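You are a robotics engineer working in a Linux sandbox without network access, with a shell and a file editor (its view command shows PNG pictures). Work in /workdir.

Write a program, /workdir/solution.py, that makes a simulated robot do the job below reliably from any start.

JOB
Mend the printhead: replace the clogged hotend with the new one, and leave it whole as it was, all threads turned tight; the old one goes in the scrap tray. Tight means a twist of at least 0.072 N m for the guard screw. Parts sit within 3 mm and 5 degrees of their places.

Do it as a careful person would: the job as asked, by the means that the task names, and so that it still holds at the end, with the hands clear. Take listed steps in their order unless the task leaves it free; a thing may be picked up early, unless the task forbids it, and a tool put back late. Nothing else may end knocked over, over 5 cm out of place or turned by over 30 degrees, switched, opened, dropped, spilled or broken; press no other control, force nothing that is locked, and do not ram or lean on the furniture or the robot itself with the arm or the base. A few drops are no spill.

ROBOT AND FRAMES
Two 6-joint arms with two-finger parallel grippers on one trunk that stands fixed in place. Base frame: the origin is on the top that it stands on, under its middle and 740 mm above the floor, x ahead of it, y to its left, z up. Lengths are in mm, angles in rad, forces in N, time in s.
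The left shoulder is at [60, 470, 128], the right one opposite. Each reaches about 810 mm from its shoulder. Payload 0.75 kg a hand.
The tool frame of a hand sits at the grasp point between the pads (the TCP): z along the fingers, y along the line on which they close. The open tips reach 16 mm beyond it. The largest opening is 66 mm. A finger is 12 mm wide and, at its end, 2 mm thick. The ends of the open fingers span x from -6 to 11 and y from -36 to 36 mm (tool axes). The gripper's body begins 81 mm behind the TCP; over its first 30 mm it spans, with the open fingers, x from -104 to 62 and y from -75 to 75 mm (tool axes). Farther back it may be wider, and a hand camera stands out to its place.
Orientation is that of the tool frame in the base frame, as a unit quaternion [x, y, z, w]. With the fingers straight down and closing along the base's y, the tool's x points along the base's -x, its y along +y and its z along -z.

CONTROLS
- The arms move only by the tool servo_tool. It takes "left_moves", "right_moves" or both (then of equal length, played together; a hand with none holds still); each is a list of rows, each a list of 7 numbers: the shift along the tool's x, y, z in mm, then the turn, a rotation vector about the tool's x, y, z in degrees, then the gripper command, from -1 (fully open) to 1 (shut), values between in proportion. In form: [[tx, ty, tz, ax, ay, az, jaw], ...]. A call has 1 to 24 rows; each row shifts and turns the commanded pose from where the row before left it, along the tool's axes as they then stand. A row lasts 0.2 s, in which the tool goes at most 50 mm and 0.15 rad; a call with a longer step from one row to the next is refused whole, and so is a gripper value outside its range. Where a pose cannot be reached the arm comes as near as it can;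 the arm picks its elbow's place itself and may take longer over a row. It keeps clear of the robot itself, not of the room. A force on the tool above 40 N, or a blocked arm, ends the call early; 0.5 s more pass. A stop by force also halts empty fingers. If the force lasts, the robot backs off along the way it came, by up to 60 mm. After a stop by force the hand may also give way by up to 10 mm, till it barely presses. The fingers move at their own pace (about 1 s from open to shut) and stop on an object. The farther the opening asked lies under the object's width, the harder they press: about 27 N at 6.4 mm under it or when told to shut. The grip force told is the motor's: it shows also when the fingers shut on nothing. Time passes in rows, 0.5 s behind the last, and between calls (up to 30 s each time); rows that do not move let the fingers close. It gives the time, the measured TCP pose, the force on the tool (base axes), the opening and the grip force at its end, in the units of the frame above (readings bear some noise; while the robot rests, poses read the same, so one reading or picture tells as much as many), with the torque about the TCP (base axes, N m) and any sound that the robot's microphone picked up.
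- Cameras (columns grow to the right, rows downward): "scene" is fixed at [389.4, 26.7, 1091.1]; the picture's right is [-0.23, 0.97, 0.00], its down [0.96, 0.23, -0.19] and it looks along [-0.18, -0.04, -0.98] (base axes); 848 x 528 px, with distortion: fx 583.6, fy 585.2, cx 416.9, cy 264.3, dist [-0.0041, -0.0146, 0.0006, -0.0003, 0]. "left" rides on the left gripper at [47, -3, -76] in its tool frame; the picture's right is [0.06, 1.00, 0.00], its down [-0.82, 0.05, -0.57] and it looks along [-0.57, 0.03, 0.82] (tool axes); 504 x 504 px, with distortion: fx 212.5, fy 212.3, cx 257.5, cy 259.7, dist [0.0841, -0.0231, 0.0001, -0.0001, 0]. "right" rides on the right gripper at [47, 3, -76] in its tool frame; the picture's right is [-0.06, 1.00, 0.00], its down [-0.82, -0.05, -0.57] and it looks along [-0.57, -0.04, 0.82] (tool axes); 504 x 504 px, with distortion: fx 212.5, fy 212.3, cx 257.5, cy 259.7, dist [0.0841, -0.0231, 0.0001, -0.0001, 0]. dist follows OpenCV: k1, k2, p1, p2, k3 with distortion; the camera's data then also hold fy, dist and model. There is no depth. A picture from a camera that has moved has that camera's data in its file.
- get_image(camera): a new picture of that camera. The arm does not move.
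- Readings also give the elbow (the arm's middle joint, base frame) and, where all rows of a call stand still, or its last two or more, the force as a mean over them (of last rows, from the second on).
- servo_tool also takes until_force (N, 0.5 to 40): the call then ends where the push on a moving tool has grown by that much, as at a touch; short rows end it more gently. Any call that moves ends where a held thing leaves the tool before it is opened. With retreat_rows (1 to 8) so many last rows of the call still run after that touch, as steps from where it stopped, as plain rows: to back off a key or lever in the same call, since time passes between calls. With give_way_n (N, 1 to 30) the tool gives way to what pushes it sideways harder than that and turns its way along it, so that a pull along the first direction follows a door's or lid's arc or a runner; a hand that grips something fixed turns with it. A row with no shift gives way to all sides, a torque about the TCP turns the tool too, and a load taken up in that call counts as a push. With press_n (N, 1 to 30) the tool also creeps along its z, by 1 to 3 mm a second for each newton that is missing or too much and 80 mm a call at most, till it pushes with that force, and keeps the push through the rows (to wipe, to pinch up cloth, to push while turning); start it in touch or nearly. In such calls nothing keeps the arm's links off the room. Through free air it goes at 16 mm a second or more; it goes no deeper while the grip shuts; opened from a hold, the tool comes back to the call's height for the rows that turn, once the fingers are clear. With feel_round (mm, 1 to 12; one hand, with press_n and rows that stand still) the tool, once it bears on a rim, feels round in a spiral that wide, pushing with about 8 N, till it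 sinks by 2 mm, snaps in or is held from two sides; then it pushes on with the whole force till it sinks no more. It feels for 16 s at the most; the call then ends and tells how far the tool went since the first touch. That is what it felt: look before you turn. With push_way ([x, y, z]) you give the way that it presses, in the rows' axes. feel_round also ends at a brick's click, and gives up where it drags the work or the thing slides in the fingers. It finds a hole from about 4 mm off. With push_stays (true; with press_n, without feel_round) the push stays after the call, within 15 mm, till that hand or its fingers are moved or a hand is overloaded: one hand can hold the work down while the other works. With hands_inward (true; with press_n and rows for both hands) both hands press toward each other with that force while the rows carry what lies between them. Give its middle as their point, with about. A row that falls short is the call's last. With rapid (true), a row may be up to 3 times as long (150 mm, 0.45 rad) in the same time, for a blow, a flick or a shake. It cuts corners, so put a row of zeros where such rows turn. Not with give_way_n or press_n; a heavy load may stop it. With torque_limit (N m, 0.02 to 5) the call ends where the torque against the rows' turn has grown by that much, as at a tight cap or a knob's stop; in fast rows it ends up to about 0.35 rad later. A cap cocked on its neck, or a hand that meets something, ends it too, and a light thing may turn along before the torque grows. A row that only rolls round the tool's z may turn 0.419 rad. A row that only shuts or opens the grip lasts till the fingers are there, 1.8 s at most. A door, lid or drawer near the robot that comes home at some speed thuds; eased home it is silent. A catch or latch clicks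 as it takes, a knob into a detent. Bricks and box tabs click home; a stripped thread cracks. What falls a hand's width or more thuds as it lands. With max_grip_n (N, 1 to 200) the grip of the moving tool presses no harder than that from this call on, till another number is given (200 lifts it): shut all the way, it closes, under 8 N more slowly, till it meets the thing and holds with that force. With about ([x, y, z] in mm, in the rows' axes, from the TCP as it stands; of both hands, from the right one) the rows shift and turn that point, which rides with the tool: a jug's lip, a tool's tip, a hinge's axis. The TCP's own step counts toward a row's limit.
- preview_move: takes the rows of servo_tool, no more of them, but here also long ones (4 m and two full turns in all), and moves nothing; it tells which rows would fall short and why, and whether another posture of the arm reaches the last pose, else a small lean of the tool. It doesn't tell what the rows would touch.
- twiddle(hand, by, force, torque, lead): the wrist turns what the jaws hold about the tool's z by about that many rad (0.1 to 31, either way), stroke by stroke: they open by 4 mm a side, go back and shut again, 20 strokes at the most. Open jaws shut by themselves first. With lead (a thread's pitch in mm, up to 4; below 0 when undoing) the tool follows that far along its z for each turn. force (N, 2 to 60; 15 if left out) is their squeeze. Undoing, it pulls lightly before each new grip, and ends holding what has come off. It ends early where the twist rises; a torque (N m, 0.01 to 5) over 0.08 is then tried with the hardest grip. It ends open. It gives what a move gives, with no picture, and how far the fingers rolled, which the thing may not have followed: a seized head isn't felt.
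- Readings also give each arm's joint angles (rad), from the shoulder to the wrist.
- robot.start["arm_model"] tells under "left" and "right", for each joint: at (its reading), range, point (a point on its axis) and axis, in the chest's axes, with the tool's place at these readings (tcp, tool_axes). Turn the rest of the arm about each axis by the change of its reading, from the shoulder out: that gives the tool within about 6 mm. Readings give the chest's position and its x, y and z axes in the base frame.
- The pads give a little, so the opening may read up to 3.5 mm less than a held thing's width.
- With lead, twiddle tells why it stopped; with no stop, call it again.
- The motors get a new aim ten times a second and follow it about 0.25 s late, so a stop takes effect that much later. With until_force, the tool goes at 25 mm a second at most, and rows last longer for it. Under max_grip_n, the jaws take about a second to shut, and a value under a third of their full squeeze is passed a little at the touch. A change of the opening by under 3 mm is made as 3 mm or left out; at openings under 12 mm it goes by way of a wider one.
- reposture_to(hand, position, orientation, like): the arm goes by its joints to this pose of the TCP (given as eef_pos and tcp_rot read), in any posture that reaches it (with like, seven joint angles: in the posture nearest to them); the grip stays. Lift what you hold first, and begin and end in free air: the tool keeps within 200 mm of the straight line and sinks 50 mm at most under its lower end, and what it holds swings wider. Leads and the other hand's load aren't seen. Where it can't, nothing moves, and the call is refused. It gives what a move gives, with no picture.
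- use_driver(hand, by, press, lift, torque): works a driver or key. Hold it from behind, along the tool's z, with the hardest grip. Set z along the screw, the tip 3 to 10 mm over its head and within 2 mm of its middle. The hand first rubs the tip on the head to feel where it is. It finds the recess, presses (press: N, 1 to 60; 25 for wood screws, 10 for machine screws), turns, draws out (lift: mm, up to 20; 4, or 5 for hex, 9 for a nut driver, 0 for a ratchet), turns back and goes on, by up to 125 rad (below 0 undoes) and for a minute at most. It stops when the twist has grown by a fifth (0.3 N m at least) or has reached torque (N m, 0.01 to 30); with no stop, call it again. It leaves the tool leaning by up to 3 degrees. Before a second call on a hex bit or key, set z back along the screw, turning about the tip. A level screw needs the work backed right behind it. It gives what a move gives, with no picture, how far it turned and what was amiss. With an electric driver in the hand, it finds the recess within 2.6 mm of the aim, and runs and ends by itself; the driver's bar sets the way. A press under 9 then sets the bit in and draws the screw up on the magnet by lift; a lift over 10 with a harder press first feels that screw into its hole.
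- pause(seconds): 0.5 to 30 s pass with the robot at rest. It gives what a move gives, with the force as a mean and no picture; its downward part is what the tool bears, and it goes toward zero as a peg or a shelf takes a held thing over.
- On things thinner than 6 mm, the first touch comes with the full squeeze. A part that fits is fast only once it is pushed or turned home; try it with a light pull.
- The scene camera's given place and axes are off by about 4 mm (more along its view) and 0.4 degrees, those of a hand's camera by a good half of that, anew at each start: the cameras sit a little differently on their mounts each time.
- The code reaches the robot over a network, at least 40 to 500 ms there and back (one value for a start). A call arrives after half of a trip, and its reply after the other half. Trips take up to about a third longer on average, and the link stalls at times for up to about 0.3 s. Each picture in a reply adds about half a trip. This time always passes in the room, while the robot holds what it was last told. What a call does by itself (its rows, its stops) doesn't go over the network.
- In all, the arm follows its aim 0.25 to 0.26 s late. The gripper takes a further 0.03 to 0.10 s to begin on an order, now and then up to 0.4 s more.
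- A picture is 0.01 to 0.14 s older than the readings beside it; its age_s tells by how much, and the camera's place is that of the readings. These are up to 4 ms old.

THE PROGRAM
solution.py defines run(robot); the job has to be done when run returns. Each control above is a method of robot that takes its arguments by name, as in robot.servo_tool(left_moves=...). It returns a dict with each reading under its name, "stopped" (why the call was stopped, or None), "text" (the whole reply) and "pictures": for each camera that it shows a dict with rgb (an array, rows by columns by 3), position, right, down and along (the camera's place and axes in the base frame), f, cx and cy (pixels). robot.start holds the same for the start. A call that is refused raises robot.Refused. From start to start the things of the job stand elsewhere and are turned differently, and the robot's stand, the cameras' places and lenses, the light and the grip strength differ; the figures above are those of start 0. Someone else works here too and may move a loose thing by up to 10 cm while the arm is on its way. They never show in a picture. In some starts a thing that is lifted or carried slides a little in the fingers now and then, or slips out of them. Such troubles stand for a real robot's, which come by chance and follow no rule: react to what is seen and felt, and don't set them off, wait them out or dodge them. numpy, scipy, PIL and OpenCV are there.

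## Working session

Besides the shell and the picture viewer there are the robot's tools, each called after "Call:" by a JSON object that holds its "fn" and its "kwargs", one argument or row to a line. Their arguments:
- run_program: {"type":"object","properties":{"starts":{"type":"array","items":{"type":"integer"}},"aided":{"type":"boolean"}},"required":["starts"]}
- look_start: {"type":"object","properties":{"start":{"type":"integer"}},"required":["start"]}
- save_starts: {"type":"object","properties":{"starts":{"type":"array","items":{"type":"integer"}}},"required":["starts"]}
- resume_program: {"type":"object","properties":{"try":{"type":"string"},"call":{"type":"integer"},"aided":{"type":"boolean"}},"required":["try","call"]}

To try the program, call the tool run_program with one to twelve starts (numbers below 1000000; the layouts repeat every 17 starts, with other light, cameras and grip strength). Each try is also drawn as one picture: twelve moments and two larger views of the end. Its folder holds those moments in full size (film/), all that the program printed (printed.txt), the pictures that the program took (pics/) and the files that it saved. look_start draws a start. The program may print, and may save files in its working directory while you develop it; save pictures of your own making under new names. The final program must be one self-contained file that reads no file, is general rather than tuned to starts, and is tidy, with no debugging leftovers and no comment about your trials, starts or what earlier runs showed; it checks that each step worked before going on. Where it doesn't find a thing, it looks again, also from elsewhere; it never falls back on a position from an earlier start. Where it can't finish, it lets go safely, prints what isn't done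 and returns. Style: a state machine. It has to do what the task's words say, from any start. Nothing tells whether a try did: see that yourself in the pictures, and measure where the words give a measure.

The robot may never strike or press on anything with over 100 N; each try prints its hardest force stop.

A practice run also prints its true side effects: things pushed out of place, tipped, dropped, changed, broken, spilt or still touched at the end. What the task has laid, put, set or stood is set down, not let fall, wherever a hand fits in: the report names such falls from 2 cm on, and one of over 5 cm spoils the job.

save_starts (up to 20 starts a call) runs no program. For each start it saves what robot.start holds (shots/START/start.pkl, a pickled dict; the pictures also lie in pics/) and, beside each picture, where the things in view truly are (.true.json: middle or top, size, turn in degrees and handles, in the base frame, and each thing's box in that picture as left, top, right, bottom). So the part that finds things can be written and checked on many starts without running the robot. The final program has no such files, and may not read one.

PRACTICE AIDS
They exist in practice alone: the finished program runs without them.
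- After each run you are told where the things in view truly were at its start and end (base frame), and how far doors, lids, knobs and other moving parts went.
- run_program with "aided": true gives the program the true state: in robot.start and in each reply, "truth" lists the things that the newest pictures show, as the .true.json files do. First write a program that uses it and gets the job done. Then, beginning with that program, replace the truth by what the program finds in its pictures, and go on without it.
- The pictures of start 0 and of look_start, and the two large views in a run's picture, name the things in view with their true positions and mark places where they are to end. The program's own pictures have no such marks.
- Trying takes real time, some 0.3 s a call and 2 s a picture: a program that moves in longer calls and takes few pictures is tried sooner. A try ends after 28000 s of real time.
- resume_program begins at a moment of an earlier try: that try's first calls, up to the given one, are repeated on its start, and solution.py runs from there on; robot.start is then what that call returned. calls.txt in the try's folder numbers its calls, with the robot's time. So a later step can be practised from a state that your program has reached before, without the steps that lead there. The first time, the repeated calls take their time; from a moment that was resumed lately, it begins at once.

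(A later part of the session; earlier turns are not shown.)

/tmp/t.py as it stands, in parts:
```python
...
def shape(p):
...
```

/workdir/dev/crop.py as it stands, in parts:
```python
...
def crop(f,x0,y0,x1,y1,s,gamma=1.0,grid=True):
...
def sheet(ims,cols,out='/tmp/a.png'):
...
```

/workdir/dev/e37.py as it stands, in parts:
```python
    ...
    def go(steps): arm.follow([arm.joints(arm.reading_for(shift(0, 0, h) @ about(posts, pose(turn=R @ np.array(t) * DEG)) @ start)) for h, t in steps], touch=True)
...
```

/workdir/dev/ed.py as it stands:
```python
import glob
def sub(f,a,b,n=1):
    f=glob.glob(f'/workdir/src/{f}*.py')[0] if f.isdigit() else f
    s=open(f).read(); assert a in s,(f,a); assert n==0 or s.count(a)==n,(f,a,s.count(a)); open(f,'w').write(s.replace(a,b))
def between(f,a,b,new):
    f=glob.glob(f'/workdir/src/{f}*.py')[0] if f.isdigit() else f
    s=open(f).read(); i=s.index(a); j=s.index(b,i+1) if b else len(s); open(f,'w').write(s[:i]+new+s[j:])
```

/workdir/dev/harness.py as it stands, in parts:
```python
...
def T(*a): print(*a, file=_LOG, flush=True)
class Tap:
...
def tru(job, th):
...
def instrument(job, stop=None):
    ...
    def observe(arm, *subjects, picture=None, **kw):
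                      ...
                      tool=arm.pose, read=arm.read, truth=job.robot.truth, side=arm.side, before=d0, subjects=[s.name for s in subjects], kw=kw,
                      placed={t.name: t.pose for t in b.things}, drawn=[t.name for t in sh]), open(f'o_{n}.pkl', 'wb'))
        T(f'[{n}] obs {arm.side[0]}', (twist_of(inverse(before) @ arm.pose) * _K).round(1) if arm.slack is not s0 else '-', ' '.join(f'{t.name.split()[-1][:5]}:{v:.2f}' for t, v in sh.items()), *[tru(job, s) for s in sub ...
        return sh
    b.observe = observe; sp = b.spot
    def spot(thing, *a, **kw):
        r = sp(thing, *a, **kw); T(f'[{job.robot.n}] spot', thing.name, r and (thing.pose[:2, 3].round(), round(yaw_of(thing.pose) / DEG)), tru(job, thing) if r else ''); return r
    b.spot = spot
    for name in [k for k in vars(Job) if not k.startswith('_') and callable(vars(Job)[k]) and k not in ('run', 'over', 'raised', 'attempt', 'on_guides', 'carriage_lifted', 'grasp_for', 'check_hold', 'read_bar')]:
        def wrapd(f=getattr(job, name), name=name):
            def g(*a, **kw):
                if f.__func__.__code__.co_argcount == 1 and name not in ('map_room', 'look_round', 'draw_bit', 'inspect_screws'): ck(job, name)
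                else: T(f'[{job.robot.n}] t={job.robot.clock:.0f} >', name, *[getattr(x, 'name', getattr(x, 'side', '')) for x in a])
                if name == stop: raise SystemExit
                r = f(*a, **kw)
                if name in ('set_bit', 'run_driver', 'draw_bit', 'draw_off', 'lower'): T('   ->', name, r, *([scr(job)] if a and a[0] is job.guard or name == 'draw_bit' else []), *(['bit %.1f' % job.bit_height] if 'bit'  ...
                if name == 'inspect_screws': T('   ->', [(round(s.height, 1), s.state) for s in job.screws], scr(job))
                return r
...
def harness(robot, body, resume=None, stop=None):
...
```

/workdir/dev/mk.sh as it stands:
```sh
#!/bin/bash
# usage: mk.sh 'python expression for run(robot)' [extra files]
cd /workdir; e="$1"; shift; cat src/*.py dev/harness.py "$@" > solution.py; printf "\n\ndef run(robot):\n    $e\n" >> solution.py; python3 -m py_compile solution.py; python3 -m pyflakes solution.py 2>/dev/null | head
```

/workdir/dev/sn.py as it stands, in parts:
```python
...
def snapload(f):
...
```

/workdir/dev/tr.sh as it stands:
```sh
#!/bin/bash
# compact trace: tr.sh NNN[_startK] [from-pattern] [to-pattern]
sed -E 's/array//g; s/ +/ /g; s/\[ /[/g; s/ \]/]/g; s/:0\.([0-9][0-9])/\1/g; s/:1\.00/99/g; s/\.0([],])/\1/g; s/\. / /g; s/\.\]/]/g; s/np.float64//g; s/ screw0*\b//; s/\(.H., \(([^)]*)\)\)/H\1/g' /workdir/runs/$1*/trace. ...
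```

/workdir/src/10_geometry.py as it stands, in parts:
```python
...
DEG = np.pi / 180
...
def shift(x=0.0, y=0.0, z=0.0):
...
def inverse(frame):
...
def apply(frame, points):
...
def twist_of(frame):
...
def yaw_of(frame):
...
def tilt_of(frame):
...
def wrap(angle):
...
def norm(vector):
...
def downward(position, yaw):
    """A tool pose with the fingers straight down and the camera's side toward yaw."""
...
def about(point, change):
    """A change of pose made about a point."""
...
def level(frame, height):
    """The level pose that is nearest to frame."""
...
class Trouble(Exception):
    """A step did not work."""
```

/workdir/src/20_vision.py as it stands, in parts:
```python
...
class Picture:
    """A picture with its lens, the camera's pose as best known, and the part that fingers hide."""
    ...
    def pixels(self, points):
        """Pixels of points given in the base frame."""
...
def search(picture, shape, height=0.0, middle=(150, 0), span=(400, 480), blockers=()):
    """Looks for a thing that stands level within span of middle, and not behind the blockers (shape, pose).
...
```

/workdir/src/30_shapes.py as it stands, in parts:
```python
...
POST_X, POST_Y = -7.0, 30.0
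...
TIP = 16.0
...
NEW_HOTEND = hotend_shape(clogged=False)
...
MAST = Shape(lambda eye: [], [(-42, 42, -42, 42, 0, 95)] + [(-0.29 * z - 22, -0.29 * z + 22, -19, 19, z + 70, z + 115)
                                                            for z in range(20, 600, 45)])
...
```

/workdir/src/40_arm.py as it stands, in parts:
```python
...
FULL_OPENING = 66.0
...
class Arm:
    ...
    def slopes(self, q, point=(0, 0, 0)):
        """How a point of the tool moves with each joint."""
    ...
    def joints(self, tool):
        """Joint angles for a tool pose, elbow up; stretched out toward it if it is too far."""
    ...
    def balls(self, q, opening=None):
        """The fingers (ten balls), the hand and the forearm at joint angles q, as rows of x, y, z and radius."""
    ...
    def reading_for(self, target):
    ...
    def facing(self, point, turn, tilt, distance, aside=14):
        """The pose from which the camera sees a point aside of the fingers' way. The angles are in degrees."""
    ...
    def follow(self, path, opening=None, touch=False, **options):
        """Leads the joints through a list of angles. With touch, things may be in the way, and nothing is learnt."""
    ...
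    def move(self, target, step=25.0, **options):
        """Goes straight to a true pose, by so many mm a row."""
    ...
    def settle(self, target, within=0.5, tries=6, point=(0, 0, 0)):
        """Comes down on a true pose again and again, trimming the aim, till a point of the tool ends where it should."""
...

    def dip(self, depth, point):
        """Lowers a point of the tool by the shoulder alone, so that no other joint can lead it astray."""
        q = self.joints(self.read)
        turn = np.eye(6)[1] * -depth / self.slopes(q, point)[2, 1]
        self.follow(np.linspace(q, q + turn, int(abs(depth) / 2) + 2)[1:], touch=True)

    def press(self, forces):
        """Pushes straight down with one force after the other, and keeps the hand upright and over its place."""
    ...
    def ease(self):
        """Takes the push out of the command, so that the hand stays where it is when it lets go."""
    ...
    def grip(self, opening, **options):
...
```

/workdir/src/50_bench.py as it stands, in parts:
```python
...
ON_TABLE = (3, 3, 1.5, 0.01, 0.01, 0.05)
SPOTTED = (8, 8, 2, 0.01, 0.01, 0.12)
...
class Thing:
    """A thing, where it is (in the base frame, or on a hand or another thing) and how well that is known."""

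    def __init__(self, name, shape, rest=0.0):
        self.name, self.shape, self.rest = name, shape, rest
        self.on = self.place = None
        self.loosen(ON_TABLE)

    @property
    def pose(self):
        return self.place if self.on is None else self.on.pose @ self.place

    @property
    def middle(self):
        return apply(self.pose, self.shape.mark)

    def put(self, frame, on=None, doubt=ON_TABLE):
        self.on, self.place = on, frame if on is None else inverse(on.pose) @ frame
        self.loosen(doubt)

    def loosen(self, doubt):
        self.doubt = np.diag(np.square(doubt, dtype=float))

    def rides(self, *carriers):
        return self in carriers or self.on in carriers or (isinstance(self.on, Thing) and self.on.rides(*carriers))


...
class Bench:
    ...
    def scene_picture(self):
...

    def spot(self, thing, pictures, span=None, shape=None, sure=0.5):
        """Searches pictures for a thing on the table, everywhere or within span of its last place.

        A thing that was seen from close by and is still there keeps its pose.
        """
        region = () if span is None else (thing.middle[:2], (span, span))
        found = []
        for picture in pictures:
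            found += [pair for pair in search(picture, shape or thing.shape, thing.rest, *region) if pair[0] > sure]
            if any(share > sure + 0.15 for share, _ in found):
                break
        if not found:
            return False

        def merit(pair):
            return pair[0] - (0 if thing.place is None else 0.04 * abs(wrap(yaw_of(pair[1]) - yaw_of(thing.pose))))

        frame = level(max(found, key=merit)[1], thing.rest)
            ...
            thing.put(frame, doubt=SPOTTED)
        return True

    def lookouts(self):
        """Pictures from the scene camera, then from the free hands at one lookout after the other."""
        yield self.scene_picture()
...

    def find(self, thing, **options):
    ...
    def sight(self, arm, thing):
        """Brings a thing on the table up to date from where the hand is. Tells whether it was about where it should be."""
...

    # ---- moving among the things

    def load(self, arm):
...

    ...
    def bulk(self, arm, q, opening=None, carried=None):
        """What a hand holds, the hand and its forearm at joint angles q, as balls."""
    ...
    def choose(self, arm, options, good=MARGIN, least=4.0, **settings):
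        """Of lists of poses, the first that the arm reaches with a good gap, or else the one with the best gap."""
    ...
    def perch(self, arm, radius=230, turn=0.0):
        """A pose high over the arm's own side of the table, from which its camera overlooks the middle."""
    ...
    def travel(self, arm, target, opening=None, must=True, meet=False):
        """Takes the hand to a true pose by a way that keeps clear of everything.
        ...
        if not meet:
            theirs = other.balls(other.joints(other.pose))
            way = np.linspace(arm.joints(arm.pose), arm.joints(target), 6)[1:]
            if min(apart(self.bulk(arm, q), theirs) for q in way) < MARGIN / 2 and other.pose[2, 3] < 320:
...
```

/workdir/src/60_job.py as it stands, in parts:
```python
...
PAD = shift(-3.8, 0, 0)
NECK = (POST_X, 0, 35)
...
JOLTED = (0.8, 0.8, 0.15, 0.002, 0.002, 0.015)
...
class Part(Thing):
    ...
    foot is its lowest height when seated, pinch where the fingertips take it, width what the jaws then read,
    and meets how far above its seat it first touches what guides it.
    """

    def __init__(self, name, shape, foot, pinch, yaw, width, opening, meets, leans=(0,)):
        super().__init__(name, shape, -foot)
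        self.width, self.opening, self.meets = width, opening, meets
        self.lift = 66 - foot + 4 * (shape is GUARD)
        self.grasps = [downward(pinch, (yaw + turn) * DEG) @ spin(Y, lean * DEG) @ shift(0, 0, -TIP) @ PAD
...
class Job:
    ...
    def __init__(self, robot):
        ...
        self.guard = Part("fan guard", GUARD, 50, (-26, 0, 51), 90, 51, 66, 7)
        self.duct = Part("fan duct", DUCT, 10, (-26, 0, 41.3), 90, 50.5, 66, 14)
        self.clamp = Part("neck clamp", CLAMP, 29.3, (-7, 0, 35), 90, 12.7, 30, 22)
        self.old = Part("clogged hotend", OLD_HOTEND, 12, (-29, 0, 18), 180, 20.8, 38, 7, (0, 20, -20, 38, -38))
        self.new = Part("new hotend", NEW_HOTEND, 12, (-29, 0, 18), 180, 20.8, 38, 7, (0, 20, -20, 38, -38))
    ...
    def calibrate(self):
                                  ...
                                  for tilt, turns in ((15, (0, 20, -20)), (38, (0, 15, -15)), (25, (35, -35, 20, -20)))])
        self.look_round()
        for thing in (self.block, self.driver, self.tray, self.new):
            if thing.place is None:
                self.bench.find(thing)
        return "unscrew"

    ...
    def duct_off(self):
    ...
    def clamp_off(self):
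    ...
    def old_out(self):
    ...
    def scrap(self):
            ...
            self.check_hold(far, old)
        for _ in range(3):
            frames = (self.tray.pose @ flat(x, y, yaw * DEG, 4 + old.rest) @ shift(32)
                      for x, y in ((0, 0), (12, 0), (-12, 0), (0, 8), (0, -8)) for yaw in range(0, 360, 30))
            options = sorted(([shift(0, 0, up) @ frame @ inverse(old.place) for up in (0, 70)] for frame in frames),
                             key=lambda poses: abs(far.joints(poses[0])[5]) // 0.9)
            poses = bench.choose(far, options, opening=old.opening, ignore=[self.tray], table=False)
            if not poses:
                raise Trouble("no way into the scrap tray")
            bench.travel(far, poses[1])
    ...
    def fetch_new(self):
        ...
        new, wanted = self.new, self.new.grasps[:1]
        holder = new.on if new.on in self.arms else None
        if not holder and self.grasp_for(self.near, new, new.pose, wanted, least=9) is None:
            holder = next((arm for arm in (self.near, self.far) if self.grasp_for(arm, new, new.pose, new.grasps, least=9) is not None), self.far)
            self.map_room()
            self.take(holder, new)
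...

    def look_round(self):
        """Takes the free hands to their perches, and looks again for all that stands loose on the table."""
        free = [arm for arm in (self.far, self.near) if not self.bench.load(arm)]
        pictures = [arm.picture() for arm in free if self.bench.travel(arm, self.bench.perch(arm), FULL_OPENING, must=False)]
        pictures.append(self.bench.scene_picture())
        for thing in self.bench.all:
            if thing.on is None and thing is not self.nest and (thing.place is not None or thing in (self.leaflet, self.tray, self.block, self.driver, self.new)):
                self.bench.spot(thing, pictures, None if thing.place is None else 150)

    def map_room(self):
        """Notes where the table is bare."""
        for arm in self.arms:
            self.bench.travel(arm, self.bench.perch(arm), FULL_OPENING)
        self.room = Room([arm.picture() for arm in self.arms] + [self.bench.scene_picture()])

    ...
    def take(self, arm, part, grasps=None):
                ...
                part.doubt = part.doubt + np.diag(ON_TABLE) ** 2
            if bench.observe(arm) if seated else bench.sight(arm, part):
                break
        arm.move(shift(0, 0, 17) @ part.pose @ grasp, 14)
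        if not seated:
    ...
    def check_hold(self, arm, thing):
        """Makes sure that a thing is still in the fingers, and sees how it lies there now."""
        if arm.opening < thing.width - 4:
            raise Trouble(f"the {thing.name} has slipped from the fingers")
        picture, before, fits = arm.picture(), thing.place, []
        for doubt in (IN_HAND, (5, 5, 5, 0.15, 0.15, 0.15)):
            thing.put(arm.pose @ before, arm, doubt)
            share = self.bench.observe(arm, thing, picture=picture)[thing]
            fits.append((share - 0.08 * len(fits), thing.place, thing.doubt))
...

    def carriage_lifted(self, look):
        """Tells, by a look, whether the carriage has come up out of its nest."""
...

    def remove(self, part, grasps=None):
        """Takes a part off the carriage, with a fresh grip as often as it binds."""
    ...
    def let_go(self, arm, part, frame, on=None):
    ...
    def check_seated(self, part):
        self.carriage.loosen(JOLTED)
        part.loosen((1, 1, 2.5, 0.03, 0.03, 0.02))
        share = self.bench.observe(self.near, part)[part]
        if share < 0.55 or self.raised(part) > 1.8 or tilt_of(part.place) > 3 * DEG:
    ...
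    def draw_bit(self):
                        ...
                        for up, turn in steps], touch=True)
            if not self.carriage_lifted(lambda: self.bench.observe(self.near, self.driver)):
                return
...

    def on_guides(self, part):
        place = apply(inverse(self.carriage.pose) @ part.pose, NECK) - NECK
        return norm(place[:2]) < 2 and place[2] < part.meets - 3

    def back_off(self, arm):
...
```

```bash
cd /workdir && python3 - <<'E'
import sys; sys.path.insert(0,'dev')
from ed import *
# ---- bench
sub('50','''    def put(self, frame, on=None, doubt=ON_TABLE):''','''    @property
    def vague(self):
        """Whether the thing has not been seen from close by where it now is."""
        return self.place is None or self.doubt[0, 0] > 5 ** 2

    def put(self, frame, on=None, doubt=ON_TABLE):''')
between('50','    def spot(self','    def lookouts','''    def spot(self, thing, pictures, span=None, shape=None):
        """Searches pictures for a thing on the table, everywhere or within span of its last place.

        A thing that was seen from close by and is still there keeps its pose.
        """
        region = {} if span is None else {"middle": thing.middle[:2], "span": (span, span)}
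        blockers = [(MAST, np.eye(4))] + [(other.shape, other.pose) for other in self.things if not other.rides(thing)]
        found = []
        for picture in pictures:
            found += search(picture, shape or thing.shape, thing.rest, blockers=blockers, **region)
            if any(sure > 0.62 for sure, _ in found):
                break

        def merit(pair):
            return pair[0] - (0 if thing.place is None else 0.03 * abs(wrap(yaw_of(pair[1]) - yaw_of(thing.pose))))

        found = [pair for pair in found if pair[0] > 0.48]
        if found:
            frame = level(max(found, key=merit)[1], thing.rest)
            if thing.vague or norm(apply(frame, thing.shape.mark) - thing.middle) > 25:
                thing.put(frame, doubt=SPOTTED)
        return bool(found)

''')
sub('50','''    # ---- moving among the things
''','''    def visit(self, thing):
        """Has a close look at a thing on the table, with the nearer of the free hands that get there."""
        for arm in sorted(self.arms, key=lambda arm: norm(arm.shoulder - thing.middle)):
            views = ([arm.facing(thing.middle, turn, tilt, distance)]
                     for distance in (180, 230, 290) for tilt in (10, 30) for turn in (0, 40, -40))
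            poses = None if self.load(arm) else self.choose(arm, views, 35, 15, ignore=[arm.other])
            if poses and self.travel(arm, poses[0], FULL_OPENING, must=False):
                return self.sight(arm, thing)

    # ---- moving among the things
''')
sub('50','''            theirs = other.balls(other.joints(other.pose))
''','''            theirs = self.bulk(other, other.joints(other.pose))
''')
# ---- job
between('60','    def look_round','    def map_room','''    def look_round(self):
        """Takes the hands to their perches, and looks again for all that stands loose on the table."""
        bench = self.bench
        perched = [arm for arm in (self.far, self.near) if bench.travel(arm, bench.perch(arm), must=False)]
        pictures = [arm.picture() for arm in perched if not bench.load(arm)] + [bench.scene_picture()]
        if self.leaflet.place is None:
            bench.spot(self.leaflet, pictures)
        loose = [thing for thing in (self.block, self.driver, self.tray, self.guard, self.duct, self.clamp, self.new, self.old)
                 if thing.on is None]
        for thing in [thing for thing in loose if not bench.spot(thing, pictures, None if thing.place is None else 150)]:
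            if thing.vague:
                bench.find(thing)

''')
sub('60','''        self.look_round()
        for thing in (self.block, self.driver, self.tray, self.new):
            if thing.place is None:
                self.bench.find(thing)
        return "unscrew"''','''        self.look_round()
        return "unscrew"''')
sub('60','''        holder = new.on if new.on in self.arms else None
''','''        holder = new.on if new.on in self.arms else None
        if not holder:
            self.bench.visit(new)
''')
sub('60','''    and meets how far above its seat it first touches what guides it.
    """

    def __init__(self, name, shape, foot, pinch, yaw, width, opening, meets, leans=(0,)):
        super().__init__(name, shape, -foot)
        self.width, self.opening, self.meets = width, opening, meets
''','''    meets how far above its seat it first touches what guides it, and catch where it may catch on the posts.
    """

    def __init__(self, name, shape, foot, pinch, yaw, width, opening, meets, catch=0, leans=(0,)):
        super().__init__(name, shape, -foot)
        self.width, self.opening, self.meets, self.catch = width, opening, meets, catch
''')
sub('60','90, 50.5, 66, 14)','90, 50.5, 66, 14, catch=1)')
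sub('60','90, 12.7, 30, 22)','90, 12.7, 30, 22, catch=5)')
sub('60','38, 7, (0, 20, -20, 38, -38))','38, 7, leans=(0, 20, -20, 38, -38))',2)
sub('60','''            if bench.observe(arm) if seated else bench.sight(arm, part):
                break
''','''            if seated and self.carriage_lifted(arm):
                self.seat_carriage()
            elif seated or bench.sight(arm, part):
                break
        else:
            raise Trouble(f"the {part.name} does not stay in one place")
''')
sub('60','''        picture, before, fits = arm.picture(), thing.place, []
''','''        if thing is self.old:
            return
        picture, before, fits = arm.picture(), thing.place, []
''')
between('60','    def carriage_lifted','    def remove(','''    def carriage_lifted(self, arm, *subjects):
        """Tells, by a look, whether the carriage has come up out of its nest."""
        carriage = self.carriage
        carriage.place = level(carriage.place, 0)
        carriage.loosen((0.8, 0.8, 1.5, 0.025, 0.025, 0.015))
        self.bench.observe(arm, *subjects)
        if carriage.place[2, 3] > 1.5 or tilt_of(carriage.place) > 0.025:
            return True
        carriage.place = level(carriage.place, 0)
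        carriage.loosen(JOLTED)
        return False

    def seat_carriage(self):
        """Takes the carriage by its motor, and draws it off the nest's rim so that it sinks back."""
        arm, carriage = self.near, self.carriage
        grasps = [downward((56, 0, 31), yaw) @ shift(0, 0, -TIP) @ PAD for yaw in (0, np.pi)]
        poses = self.bench.choose(arm, ([shift(0, 0, up) @ carriage.pose @ grasp for up in (0, 45)] for grasp in grasps),
                                  ignore=[self.nest], opening=FULL_OPENING, table=False)
        if not poses:
            raise Trouble("the near hand cannot get at the motor")
        grasp = inverse(carriage.pose) @ poses[0]
        self.bench.travel(arm, poses[1], FULL_OPENING)
        if not self.carriage_lifted(arm):
            return
        arm.move(shift(0, 0, 17) @ carriage.pose @ grasp, 14)
        arm.settle(carriage.pose @ grasp, 1.0, 3)
        arm.grip(0)
        held = inverse(carriage.pose) @ arm.pose
        rounds = [shift(radius * np.cos(angle), radius * np.sin(angle), height) for radius, angle, height
                  in zip(np.linspace(4, 0, 17), np.arange(17) * np.pi / 4, np.linspace(7, 0, 17))]
        arm.follow([arm.joints(arm.reading_for(self.nest.pose @ step @ held)) for step in rounds], touch=True)
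        arm.ease()
        arm.grip(FULL_OPENING)
        arm.move(shift(0, 0, 45) @ arm.pose, 12)
        carriage.place = np.eye(4)

    def draw_off(self, part):
        """Lifts a part that the fingers hold off the carriage, swaying it where it catches. If it won't come, lets go."""
        arm, start = self.near, self.near.pose
        posts, axes = apply(self.carriage.pose, (POST_X, 0, 42)), self.carriage.pose[:3, :3]
        height = part.catch + 4.5

        def lag():
            return start[2, 3] + height - arm.pose[2, 3]

        def sway():
            heights = np.minimum(height + np.linspace(-lag(), lag(), 14), height)
            tilts = [3 * DEG * axes @ (np.sin(angle), np.cos(angle), 0) for angle in np.arange(14) * np.pi / 4]
            arm.follow([arm.joints(arm.reading_for(shift(0, 0, up) @ about(posts, pose(turn=tilt)) @ start))
                        for up, tilt in [*zip(heights, tilts), *[(height, 0 * Z)] * 2]], touch=True)

        while height < part.meets + 9:
            if not part.catch or lag() < 6 and height > part.catch + 5:
                arm.move(shift(0, 0, height) @ start, 2.5, touch=True)
            for _ in range(3):
                if part.catch and lag() > 2.3:
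                    sway()
            if (lag() > 2.3 or height > part.meets + 4) and self.carriage_lifted(arm, part):
                arm.move(shift(0, 0, 1) @ start, 3, touch=True)
                self.let_go(arm, part, self.carriage.pose, self.carriage)
                return False
            height += 2.5 if lag() > 2.3 else 4.5
        arm.move(shift(0, 0, part.lift) @ start, 8)
        self.check_hold(arm, part)
        return True

''')
sub('60','''            if not part.catch or lag() < 6 and height > part.catch + 5:
''','''            if not part.catch or height > part.catch + 5:
''')
sub('60','if not self.carriage_lifted(lambda: self.bench.observe(self.near, self.driver)):','if not self.carriage_lifted(self.near, self.driver):')
sub('60','''        self.carriage.loosen(JOLTED)
        part.loosen((1, 1, 2.5, 0.03, 0.03, 0.02))
        share =''','''        for _ in range(3):
            part.put(self.carriage.pose, self.carriage, (1, 1, 2.5, 0.03, 0.03, 0.02))
            if not self.carriage_lifted(self.near, part):
                break
            view = self.near.pose
            self.seat_carriage()
            self.bench.travel(self.near, view)
        share =''')
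sub('60','''                if arm.opening < thing.width - 4:
                    thing.put(level(thing.pose, thing.rest), doubt=SPOTTED)
                    arm.weight = 0.0
                elif isinstance(thing, Part) and self.on_guides(thing):
                    self.let_go(arm, thing, self.carriage.pose, self.carriage)
''','''                lost = arm.opening < thing.width - 4
                if isinstance(thing, Part) and self.on_guides(thing, 10 if lost else -3):
                    self.let_go(arm, thing, self.carriage.pose, self.carriage)
                elif lost:
                    thing.put(level(thing.pose, thing.rest), doubt=SPOTTED)
                    arm.weight = 0.0
''')
sub('60','''    def on_guides(self, part):
        place = apply(inverse(self.carriage.pose) @ part.pose, NECK) - NECK
        return norm(place[:2]) < 2 and place[2] < part.meets - 3
''','''    def on_guides(self, part, margin):
        place = apply(inverse(self.carriage.pose) @ part.pose, NECK) - NECK
        return norm(place[:2]) < 3.5 and place[2] < part.meets + margin
''')
sub('40','''    def dip(self, depth, point):
        """Lowers a point of the tool by the shoulder alone, so that no other joint can lead it astray."""
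        q = self.joints(self.read)
        turn = np.eye(6)[1] * -depth / self.slopes(q, point)[2, 1]
        self.follow(np.linspace(q, q + turn, int(abs(depth) / 2) + 2)[1:], touch=True)

''','')
sub('dev/harness.py',"'on_guides', 'carriage_lifted', ","'on_guides', ")
sub('dev/harness.py',"'draw_bit', 'inspect_screws'): ck","'draw_bit', 'inspect_screws', 'seat_carriage'): ck")
sub('dev/harness.py',"""                else: T(f'[{job.robot.n}] t=""","""                elif name != 'carriage_lifted': T(f'[{job.robot.n}] t=""")
sub('dev/harness.py',"""                if name == 'inspect_screws':""","""                if name == 'carriage_lifted' and r: T(f'[{job.robot.n}]   -> lifted', (twist_of(job.carriage.place) * _K).round(1), tru(job, job.carriage))
                if name == 'inspect_screws':""")
E
ls runs/061_start1/*.pkl | grep -v o_ ; dev/tr.sh 061_start1 | tail -4 | cut -c1-200
cat > dev/e38.py <<'E'
def body(j):
    arm = j.near
    arm.move(shift(0, 0, 45) @ arm.pose, 12)
    for k in range(3):
        if not j.carriage_lifted(arm): break
        j.seat_carriage()
    j.duct_off(); j.clamp_off(); j.old_out()
E
dev/mk.sh "harness(robot, body, resume=('061_start1',264))" dev/e38.py
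```

```text
runs/061_start1/ck_264.pkl
runs/061_start1/log.pkl
runs/061_start1/start.pkl
[250] obs l [0.5 0.1 0.4 -0 0 0] print91 carri82 hoten29 clamp00 duct82 fan99 est[104.5 122.5 29.3] true[111 121 29] y-89.8/-90.0 t0.1/0 H[-26 , -0.2, 44.2]
[264] ## duct R 2.2 R3.0 R3.4 [3t2/c2t1] 6.3 R10.6 [10t3/c3t3] | end 5.0 3
=== end call 264 t=341
[264] ## t 341.1 calls 264
```

Call:
{"fn": "resume_program", "kwargs": {
  "try": "061_start1",
  "call": 264,
  "aided": true
}}

```text
start 1: the program ran to its end; ended at 437 s after 79 calls; force stops 0; side effects: none; picture: runs/062_start1/film.png
truly, at the start (base frame, mm): new hotend middle [149.0, -201.0, 11.0], turned -4.0 degrees; fan duct middle [112.0, 120.0, 29.0], turned -90.0 degrees; small fan middle [109.0, 120.0, 49.0], turned -90.0 degrees; fan guard middle [112.0, 120.0, 53.0], turned -90.0 degrees; guard screw middle [131.0, 150.0, 54.0], turned -90.0 degrees; clogged hotend middle [106.0, 120.0, 23.0], turned -90.0 degrees; scrap tray top [18.0, -225.0, 4.0], turned -90.0 degrees; cross screwdriver middle [296.0, -169.0, 101.0], turned -103.0 degrees; electric cross screwdriver middle [277.0, -250.0, 159.0], turned -103.0 degrees; leaflet middle [435.0, 142.0, 133.0], turned -81.0 degrees; way bar (green end pushed in: it drives in; red: o middle [282.0, -252.0, 108.0], slid to -5.0 (shut -5.0, open 5.0); tool block middle [286.0, -209.0, 35.0], turned -103.0 degrees; electric cross screwdriver shaft middle [277.0, -251.0, 55.0], turned to -0.0 degrees (shut 0.0, open 360.0); printhead carriage middle [138.0, 120.0, 30.0], turned -90.0 degrees; scrap tray middle [18.0, -225.0, 13.0], turned -90.0 degrees; screw block middle [-2.0, 290.0, 7.0], turned -90.0 degrees
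truly, at the end (base frame, mm): new hotend middle [149.0, -201.0, 11.0], turned -4.0 degrees; neck clamp middle [9.0, 194.0, 5.0], turned -89.0 degrees; fan duct middle [171.0, 254.0, 19.0], turned -90.0 degrees; small fan middle [168.0, 254.0, 39.0], turned -90.0 degrees; fan guard middle [82.0, 251.0, 3.0], turned -90.0 degrees; guard screw middle [102.0, 280.0, 7.0], turned 180.0 degrees; guard screw middle [102.0, 220.0, 7.0], turned -140.0 degrees; clogged hotend middle [107.0, 121.0, 23.0], turned -90.0 degrees; scrap tray top [18.0, -225.0, 4.0], turned -90.0 degrees; printhead carriage middle [138.0, 120.0, 30.0], turned -90.0 degrees; electric cross screwdriver middle [276.0, -248.0, 159.0], turned -102.0 degrees; screw block middle [-2.0, 290.0, 7.0], turned -90.0 degrees; way bar (green end pushed in: it drives in; red: o middle [281.0, -250.0, 109.0], slid to -5.0 (shut -5.0, open 5.0); cross screwdriver middle [296.0, -169.0, 101.0], turned -103.0 degrees; electric cross screwdriver shaft middle [276.0, -250.0, 55.0], turned to 8678.8 degrees (shut 0.0, open 360.0); leaflet middle [435.0, 142.0, 133.0], turned -81.0 degrees
truly, parts that move: way bar (green end pushed in: it drives in; red: o slides from -5 (shut) to 5 (open) mm: -5 at the start, -5 to -5 on the way, -5 at the end; electric cross screwdriver shaft turns from 0 (shut) to 360 (open) degrees: -0 at the start, -0 to 8678.8 on the way, 8678.8 at the end
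Traceback (most recent call last):
  File "solution.py", line 1185, in travel
    arm.follow(np.array(path) + offsets, opening)
    ~~~~~~~~~~^^^^^^^^^^^^^^^^^^^^^^^^^^^^^^^^^^^
  File "solution.py", line 825, in follow
    self.send(commands, opening, **options)
    ~~~~~~~~~^^^^^^^^^^^^^^^^^^^^^^^^^^^^^^
  File "solution.py", line 807, in send
    raise Trouble(self.reply["stopped"])
<run_path>.Trouble: stopped in row 5 (left hand): the held thing left the tool; the commanded pose is now the measured one
t 437.1 calls 343
```

```bash
cd /workdir && dev/tr.sh 062_start1 | grep -v spot | cut -c1-190 | head -70
```

```text
[266] obs l [-0.2 -0.2 -0.2 -0.1 -0.1 0] print86 carri86 hoten80 clamp00 duct82 fan99
[266] -> lifted [-2.8 0.2 2.8 0.2 2.1 0.1] est[129.4 122.1 32.7] true[136 120 33] y-89.6/-90.0 t2.1/3
[266] t=343 > seat_carriage
[268] obs l [0.3 0.8 -0.5 -0 0.1 -0.2] print91 carri88 hoten00 clamp53 duct90 fan88
[268] -> lifted [-3.6 0.2 3.2 0.1 2.7 -0.2] est[128.9 122.2 33.2] true[136 120 33] y-89.8/-90.0 t2.7/3
[276] obs l [0.2 0.1 -0 0 -0 0.1] print99 carri85 hoten12 clamp61 duct75 fan99
=== duct_off call 276 t=358
[276] t=358 > remove fan duct
[276] t=358 > take left fan duct 
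[278] obs l [-0.1 0.4 -0 -0.1 -0.1 0.2] print90 carri78 hoten22 clamp00 duct73 fan99
[280] obs l [0.5 0 -0.5 0 -0.1 -0.2] print92 carri75 hoten00 clamp00 duct75 fan99 est[105.7 121.8 29.3] true[113 120 29] y-89.5/-90.0 t0.1/0 H[-25.8, -0.2, 44.3]
[284] t=369 > draw_off fan duct
[289] obs l [-0.3 -0.1 0.4 0.1 -0.1 0.1] print92 carri99 hoten00 clamp00 duct85 fan99 est[104.9 122.5 46.7] true[112 120 46] y-89.3/-90.0 t0.3/1 H[-26.1, 0.5, 62.1]
[291] obs l [0.2 -0.1 -0.1 -0 -0.1 -0] print92 carri99 hoten00 clamp38 duct85 fan99 est[104.8 123.3 84.1] true[112 121 83] y-89.4/-90.0 t0.7/1 H[-26.3, 2.4, 99.1]
 -> draw_off True
[291] t=378 > park fan duct left
[291] t=378 > lay left fan duct 
[293] obs l [-0.1 -0 0 0.1 0 -0.1] print91 carri52 hoten56 clamp68 duct90 fan99 est[162.9 253.1 63.4] true[171 251 63] y-89.7/-90.0 t1.1/1 H[34.4, 131 , 78.4]
[295] t=385 > let_go left fan duct 
[299] obs l [0.5 -0.1 0.4 0.1 0 0.1] print85 carri57 hoten48 clamp68 duct98 fan99 est[163.1 256.2 19.1] true[171 254 19] y-89.5/-90.0 t0.1/0 H[34.7, 133.8, 34.1]
=== clamp_off call 299 t=388
[299] t=388 > remove neck clamp
[299] t=388 > take left neck clamp 
[301] obs l [0.8 0.2 0 -0 -0.1 0.1] print92 carri78 hoten79 clamp85
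[303] obs l [-0.3 0.3 -0.6 -0.1 0 0] print88 carri69 hoten65 clamp89 est[123.8 121.6 34.8] true[131 120 35] y-89.2/-90.0 t0.0/0 H[-7.2, -0.2, 40.3]
[306] t=396 > draw_off neck clamp
[312] obs l [-0.2 -0.3 0.5 0 -0.2 0] print89 carri99 hoten81 clamp96 est[124.3 121.6 62] true[131 120 62] y-89.4/-90.0 t0.4/0 H[-6.8, -0.2, 67.6]
[314] obs l [-0 -0.1 0.1 0 -0.1 -0.1] print92 carri99 hoten75 clamp88 est[124.6 122 71.5] true[132 120 72] y-89.5/-90.0 t0.3/0 H[-6.6, 0.3, 77]
 -> draw_off True
[314] t=405 > park neck clamp left
[314] t=405 > lay left neck clamp 
[316] obs l - clamp90 est[0.3 196.1 48.2] true[8 195 49] y-89.3/-90.0 t1.4/1 H[-129.8, 76.4, 53.8]
[318] t=410 > let_go left neck clamp 
[322] obs l - clamp96 est[1.4 194.6 5.4] true[9 194 5] y-88.7/-89.0 t0.2/0 H[-128.7, 74.8, 10.9]
=== old_out call 322 t=414
[322] t=414 > map_room
[327] t=417 > remove clogged hotend
[327] t=417 > take left clogged hotend 
[329] obs l [0.1 -0.3 -1.4 -0.1 -0.2 0.1] print92 carri97 hoten64
[331] obs l [0.1 0.1 0.3 -0 0.1 -0.1] print93 carri94 hoten60 est[99.3 121.4 22.6] true[107 120 23] y-89.2/-90.0 t0.1/0 H[-28.9, 0 , 27.6]
[337] t=430 > draw_off clogged hotend
[341] obs l [0.3 -0.3 0.8 -0.1 0 0.1] print97 carri82 hoten69 est[99.6 120.6 34] true[107 119 38] y-88.2/-89.0 t0.7/0 H[-28.8, -0.8, 38.6]
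 -> draw_off True
[342] t=435 > hand_over clogged hotend left right 
[342] t=435 > lay left clogged hotend 
[343] !! None stopped in row 5 (left hand): the held thing left the tool; the commanded pose is now the measured one
Traceback (most recent call last):
 File "solution.py", line 2086, in harness
 try: body(job)
 ~~~~^^^^^
 File "solution.py", line 2096, in body
 j.duct_off(); j.clamp_off(); j.old_out()
 ~~~~~~~~~^^
 File "solution.py", line 2068, in g
 r = f(*a, **kw)
 File "solution.py", line 1329, in old_out
 self.hand_over(self.old, self.near, self.far, self.old.grasps)
 ~~~~~~~~~~~~~~^^^^^^^^^^^^^^^^^^^^^^^^^^^^^^^^^^^^^^^^^^^^^^^^
 File "solution.py", line 2068, in g
 r = f(*a, **kw)
 File "solution.py", line 1640, in hand_over
 File "solution.py", line 2068, in g
 r = f(*a, **kw)
 File "solution.py", line 1592, in lay
 self.bench.travel(arm, aim(45))
 ~~~~~~~~~~~~~~~~~^^^^^^^^^^^^^^
 File "solution.py", line 1185, in travel
 arm.follow(np.(path) + offsets, opening)
 ~~~~~~~~~~^^^^^^^^^^^^^^^^^^^^^^^^^^^^^^^^^^^
```

```bash
cd /workdir && python3 - <<'E'
import sys; sys.path.insert(0,'dev')
from lg import *
for run,side,a,b in (('062_start1','left',334,343),('059_start2','right',429,436),('059_start2','left',405,420)):
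    print(run)
    for n,k,kw,r in load(run):
        if a<=n<=b and k!='get_image':
            mv=np.array(kw.get(side+'_moves',[[0]*7]))
            print(n,f"{r['clock']:.1f}",len(mv),'max step %.0f turn %.1f'%(np.linalg.norm(mv[:,:3],axis=1).max(),np.linalg.norm(mv[:,3:6],axis=1).max()),'jaw',mv[-1,6],r[side+'_eef_pos'],'op',r[side+'_opening'],'gf',r[side+'_gripper_force'],r[side+'_contact_force'],r.get('heard') or '',(r['stopped'] or '')[:30],[(t['centre'],t['tilt']) for t in r.get('truth',[]) if 'clogged' in t['name']])
E
ls runs/062_start1/film; tail -3 runs/062_start1/calls.txt | cut -c1-300
```

```text
062_start1
334 426.2 4 max step 22 turn 1.8 jaw -0.1515151515151516 [104.2, 109.7, 36.9] op 37.9 gf 0.6 [-1.6, -1.2, 7.5]   [([107.0, 120.0, 23.0], 0)]
335 427.6 4 max step 22 turn 1.8 jaw -0.1515151515151516 [104.5, 109.4, 37.2] op 37.9 gf 0.3 [-3.0, -1.2, 6.3]   [([107.0, 120.0, 23.0], 0)]
336 429.0 4 max step 22 turn 1.8 jaw -0.1515151515151516 [104.4, 109.2, 36.8] op 37.9 gf 0.6 [-2.6, -1.4, 7.4]   [([107.0, 120.0, 23.0], 0)]
337 430.3 2 max step 0 turn 0.0 jaw 1.0 [103.3, 109.7, 34.8] op 21.1 gf 22.1 [-1.2, -3.1, 6.6]   [([107.0, 119.0, 23.0], 0)]
338 431.3 2 max step 17 turn 2.1 jaw 1.0 [103.4, 110.6, 39.1] op 21.1 gf 21.9 [0.4, 0.5, -6.1]   [([107.0, 120.0, 27.0], 0)]
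339 432.2 2 max step 3 turn 0.3 jaw 1.0 [103.3, 110.4, 43.2] op 21.1 gf 22.4 [-0.5, 0.0, -7.3]   [([107.0, 120.0, 32.0], 0)]
340 433.5 3 max step 2 turn 0.5 jaw 1.0 [103.6, 109.2, 50.0] op 21.1 gf 21.6 [0.0, -2.2, -5.0]   [([107.0, 119.0, 38.0], 0)]
342 435.2 5 max step 10 turn 0.7 jaw 1.0 [103.9, 111.5, 89.4] op 21.1 gf 21.8 [-0.9, 0.7, -6.9]   [([106.0, 121.0, 78.0], 0)]
343 437.1 11 max step 30 turn 6.6 jaw 1.0 [110.8, 75.9, 123.7] op 0.0 gf 17.1 [1.1, -2.5, 2.5]  stopped in row 5 (left hand):  [([107.0, 121.0, 23.0], 0)]
059_start2
429 549.2 4 max step 12 turn 1.3 jaw -0.1515151515151516 [182.5, -47.8, 20.6] op 37.7 gf 0.1 [-0.5, 2.0, 3.8]   [([177.0, -55.0, 11.0], 0)]
430 550.6 4 max step 27 turn 2.0 jaw -0.1515151515151516 [180.0, -47.5, 22.0] op 37.7 gf 0.0 [-0.9, 2.3, 4.3]   [([177.0, -55.0, 11.0], 0)]
431 551.6 2 max step 2 turn 0.0 jaw -0.1515151515151516 [180.1, -47.0, 17.7] op 37.7 gf 0.1 [-0.6, 0.7, 2.9]   [([177.0, -55.0, 11.0], 0)]
432 552.8 2 max step 0 turn 0.0 jaw 1.0 [180.0, -47.2, 17.2] op 20.8 gf 32.5 [-1.3, 0.2, 4.4]   [([178.0, -56.0, 11.0], 0)]
433 553.8 2 max step 34 turn 1.9 jaw 1.0 [179.4, -49.7, 56.4] op 20.8 gf 33.3 [-0.9, -0.5, -6.2]   [([177.0, -59.0, 51.0], 0)]
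435 555.2 9 max step 31 turn 3.3 jaw 1.0 [179.7, -52.0, 64.3] op 0.0 gf 26.3 [-1.0, -5.5, -0.9]  stopped in row 1 (right hand): [([169.0, -42.0, 11.0], 95)]
436 556.0 1 max step 0 turn 0.0 jaw 0 [179.8, -52.0, 64.3] op 0.0 gf 25.9 [-1.5, -5.5, -1.0]   [([169.0, -42.0, 11.0], 95)]
059_start2
405 517.2 4 max step 24 turn 2.0 jaw -0.1515151515151516 [159.0, 67.7, 35.1] op 38.0 gf 0.1 [-2.5, -0.7, 6.3]   [([157.0, 70.0, 23.0], 0)]
406 518.6 4 max step 24 turn 2.0 jaw -0.1515151515151516 [158.7, 67.2, 34.6] op 38.0 gf 0.2 [-2.3, -0.3, 5.3]   [([157.0, 70.0, 23.0], 0)]
407 520.0 4 max step 24 turn 2.0 jaw -0.1515151515151516 [159.3, 67.6, 35.7] op 38.0 gf 0.8 [-1.3, -0.7, 6.6]   [([157.0, 70.0, 23.0], 0)]
408 521.4 2 max step 0 turn 0.0 jaw 1.0 [158.4, 68.0, 34.4] op 20.8 gf 33.3 [-2.6, 1.3, 6.6]   [([157.0, 71.0, 23.0], 0)]
409 522.8 4 max step 18 turn 2.0 jaw 1.0 [158.1, 68.1, 42.2] op 20.8 gf 33.4 [-0.8, 0.8, -6.2]   [([157.0, 71.0, 31.0], 0)]
411 524.3 2 max step 2 turn 0.5 jaw 1.0 [158.5, 68.3, 45.3] op 20.8 gf 33.5 [0.3, 0.2, -7.1]   [([157.0, 71.0, 34.0], 0)]
413 526.6 6 max step 7 turn 0.4 jaw 1.0 [157.6, 68.3, 88.0] op 20.8 gf 33.2 [1.0, -0.5, -5.7]   [([156.0, 71.0, 76.0], 0)]
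415 530.4 13 max step 28 turn 5.4 jaw 1.0 [176.0, -52.9, 70.5] op 20.8 gf 32.8 [1.0, -1.2, 2.5]   [([176.0, -53.0, 59.0], 3)]
417 531.9 3 max step 14 turn 1.7 jaw 1.0 [178.0, -53.7, 33.0] op 20.8 gf 33.0 [0.4, -1.2, 1.9]   [([178.0, -53.0, 22.0], 3)]
418 533.3 4 max step 8 turn 0.8 jaw 1.0 [177.3, -53.9, 23.8] op 20.8 gf 32.8 [2.1, -3.7, 7.4]   [([177.0, -53.0, 12.0], 3)]
419 534.0 1 max step 2 turn 0.3 jaw 1.0 [177.0, -54.7, 24.0] op 20.8 gf 33.2 [0.8, -0.9, 6.6]   [([177.0, -54.0, 12.0], 3)]
420 534.8 1 max step 4 turn 0.7 jaw 1.0 [177.3, -55.5, 23.8] op 20.8 gf 33.1 [0.7, -4.4, 3.4]   [([177.0, -55.0, 12.0], 2)]
00_239s.png
01_252s.png
02_266s.png
03_282s.png
04_297s.png
05_315s.png
06_351s.png
07_373s.png
08_393s.png
09_417s.png
10_418s.png
11_437s.png
341 433.6 s get_image
342 435.2 s servo_tool
343 437.1 s servo_tool
```

View /workdir/runs/062_start1/film.png

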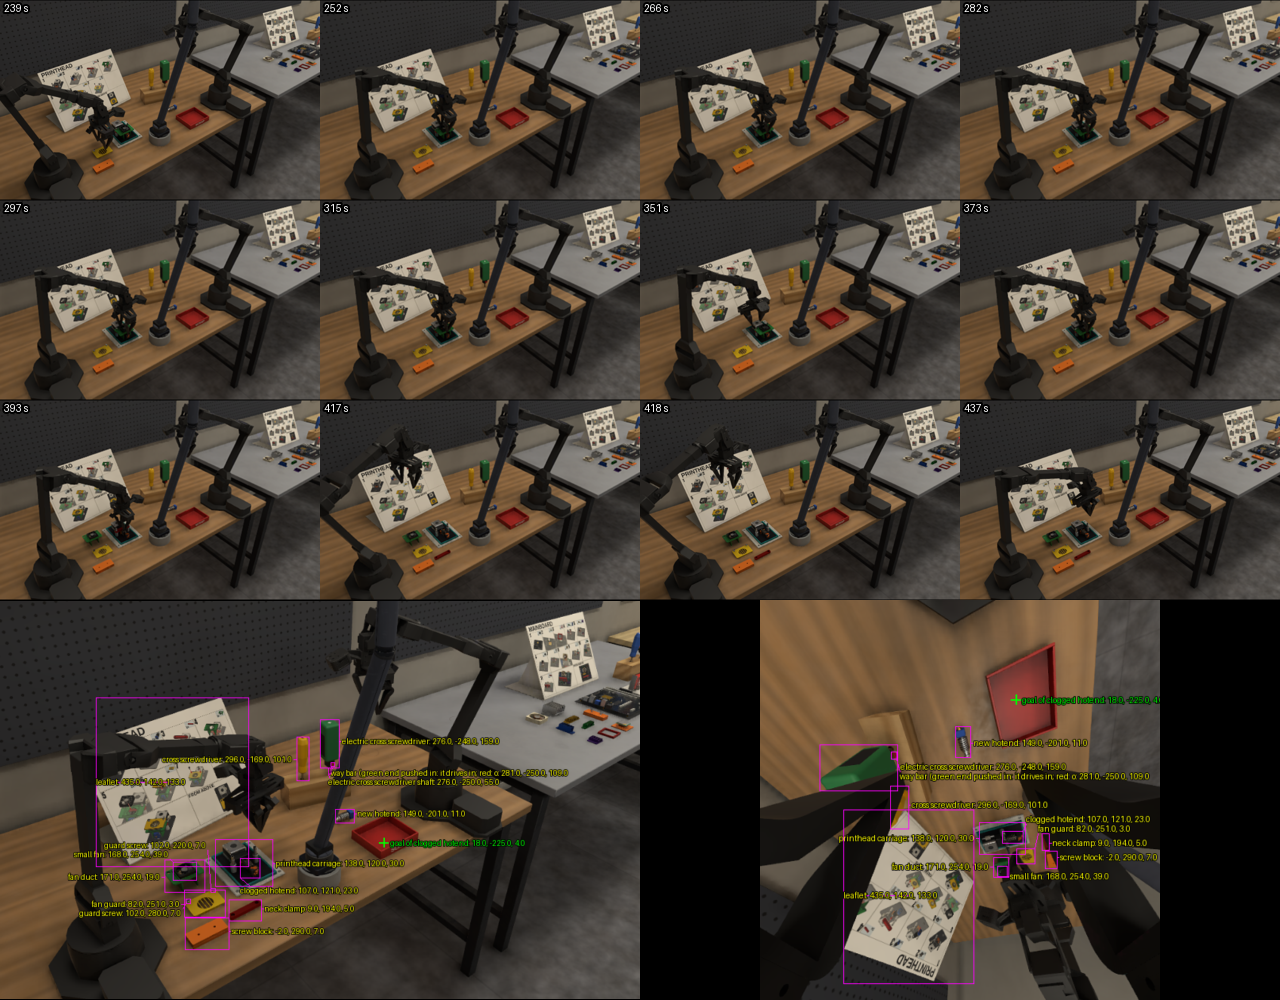

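```bash
cd /workdir && python3 - <<'E'
import sys; sys.path.insert(0,'dev')
from lg import *
import re
ims=[]
for run in ('051','052','053','054'):
    fs=sorted(glob.glob(f'runs/{run}*/o_*.pkl'),key=lambda f:int(re.findall(r'o_(\d+)',f)[0]))
    for f in fs:
        d=pickle.load(open(f,'rb'))
        if 'new hotend' in d.get('subjects',d['drawn']) and 'new hotend' in d['placed']:
            p=snapload(f); P=apply(d['placed']['new hotend'],[(-32,0,23)]); c=p.pixels(P)[0].astype(int); dist=norm(P[0]-p.camera[:3,3])
            ims.append((f,dist,crop(p.rgb.astype('uint8'),c[0]-70,c[1]-80,c[0]+70,c[1]+60,2.4,.7,False)))
print([(i[0][5:8],i[0].split('_')[-1][:-4],round(i[1])) for i in ims])
sel=[i[2] for i in ims[::max(1,len(ims)//8)]][:8]
for s in (3,9,10,14):
    st=pickle.load(open(f'shots/{s}/start.pkl','rb')); c='left' if s<11 else 'right'; p=Picture(st['pictures'][c]); F=search(p,NEW_HOTEND,-12)[0][1]; q=p.pixels(apply(F,[(-32,0,23)]))[0].astype(int)
    sel.append(crop(p.rgb.astype('uint8'),q[0]-42,q[1]-42,q[0]+42,q[1]+42,4,.7,False))
sheet(sel,4)
E
```

```text
[('051', '294', 146), ('051', '296', 116), ('053', '294', 147), ('053', '296', 115), ('053', '303', 104), ('053', '310', 144), ('053', '313', 140), ('053', '315', 114), ('053', '322', 98), ('053', '324', 98), ('053', '328', 98), ('053', '335', 141), ('053', '347', 115), ('053', '354', 100), ('053', '356', 100), ('053', '360', 100), ('053', '367', 148)]
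```

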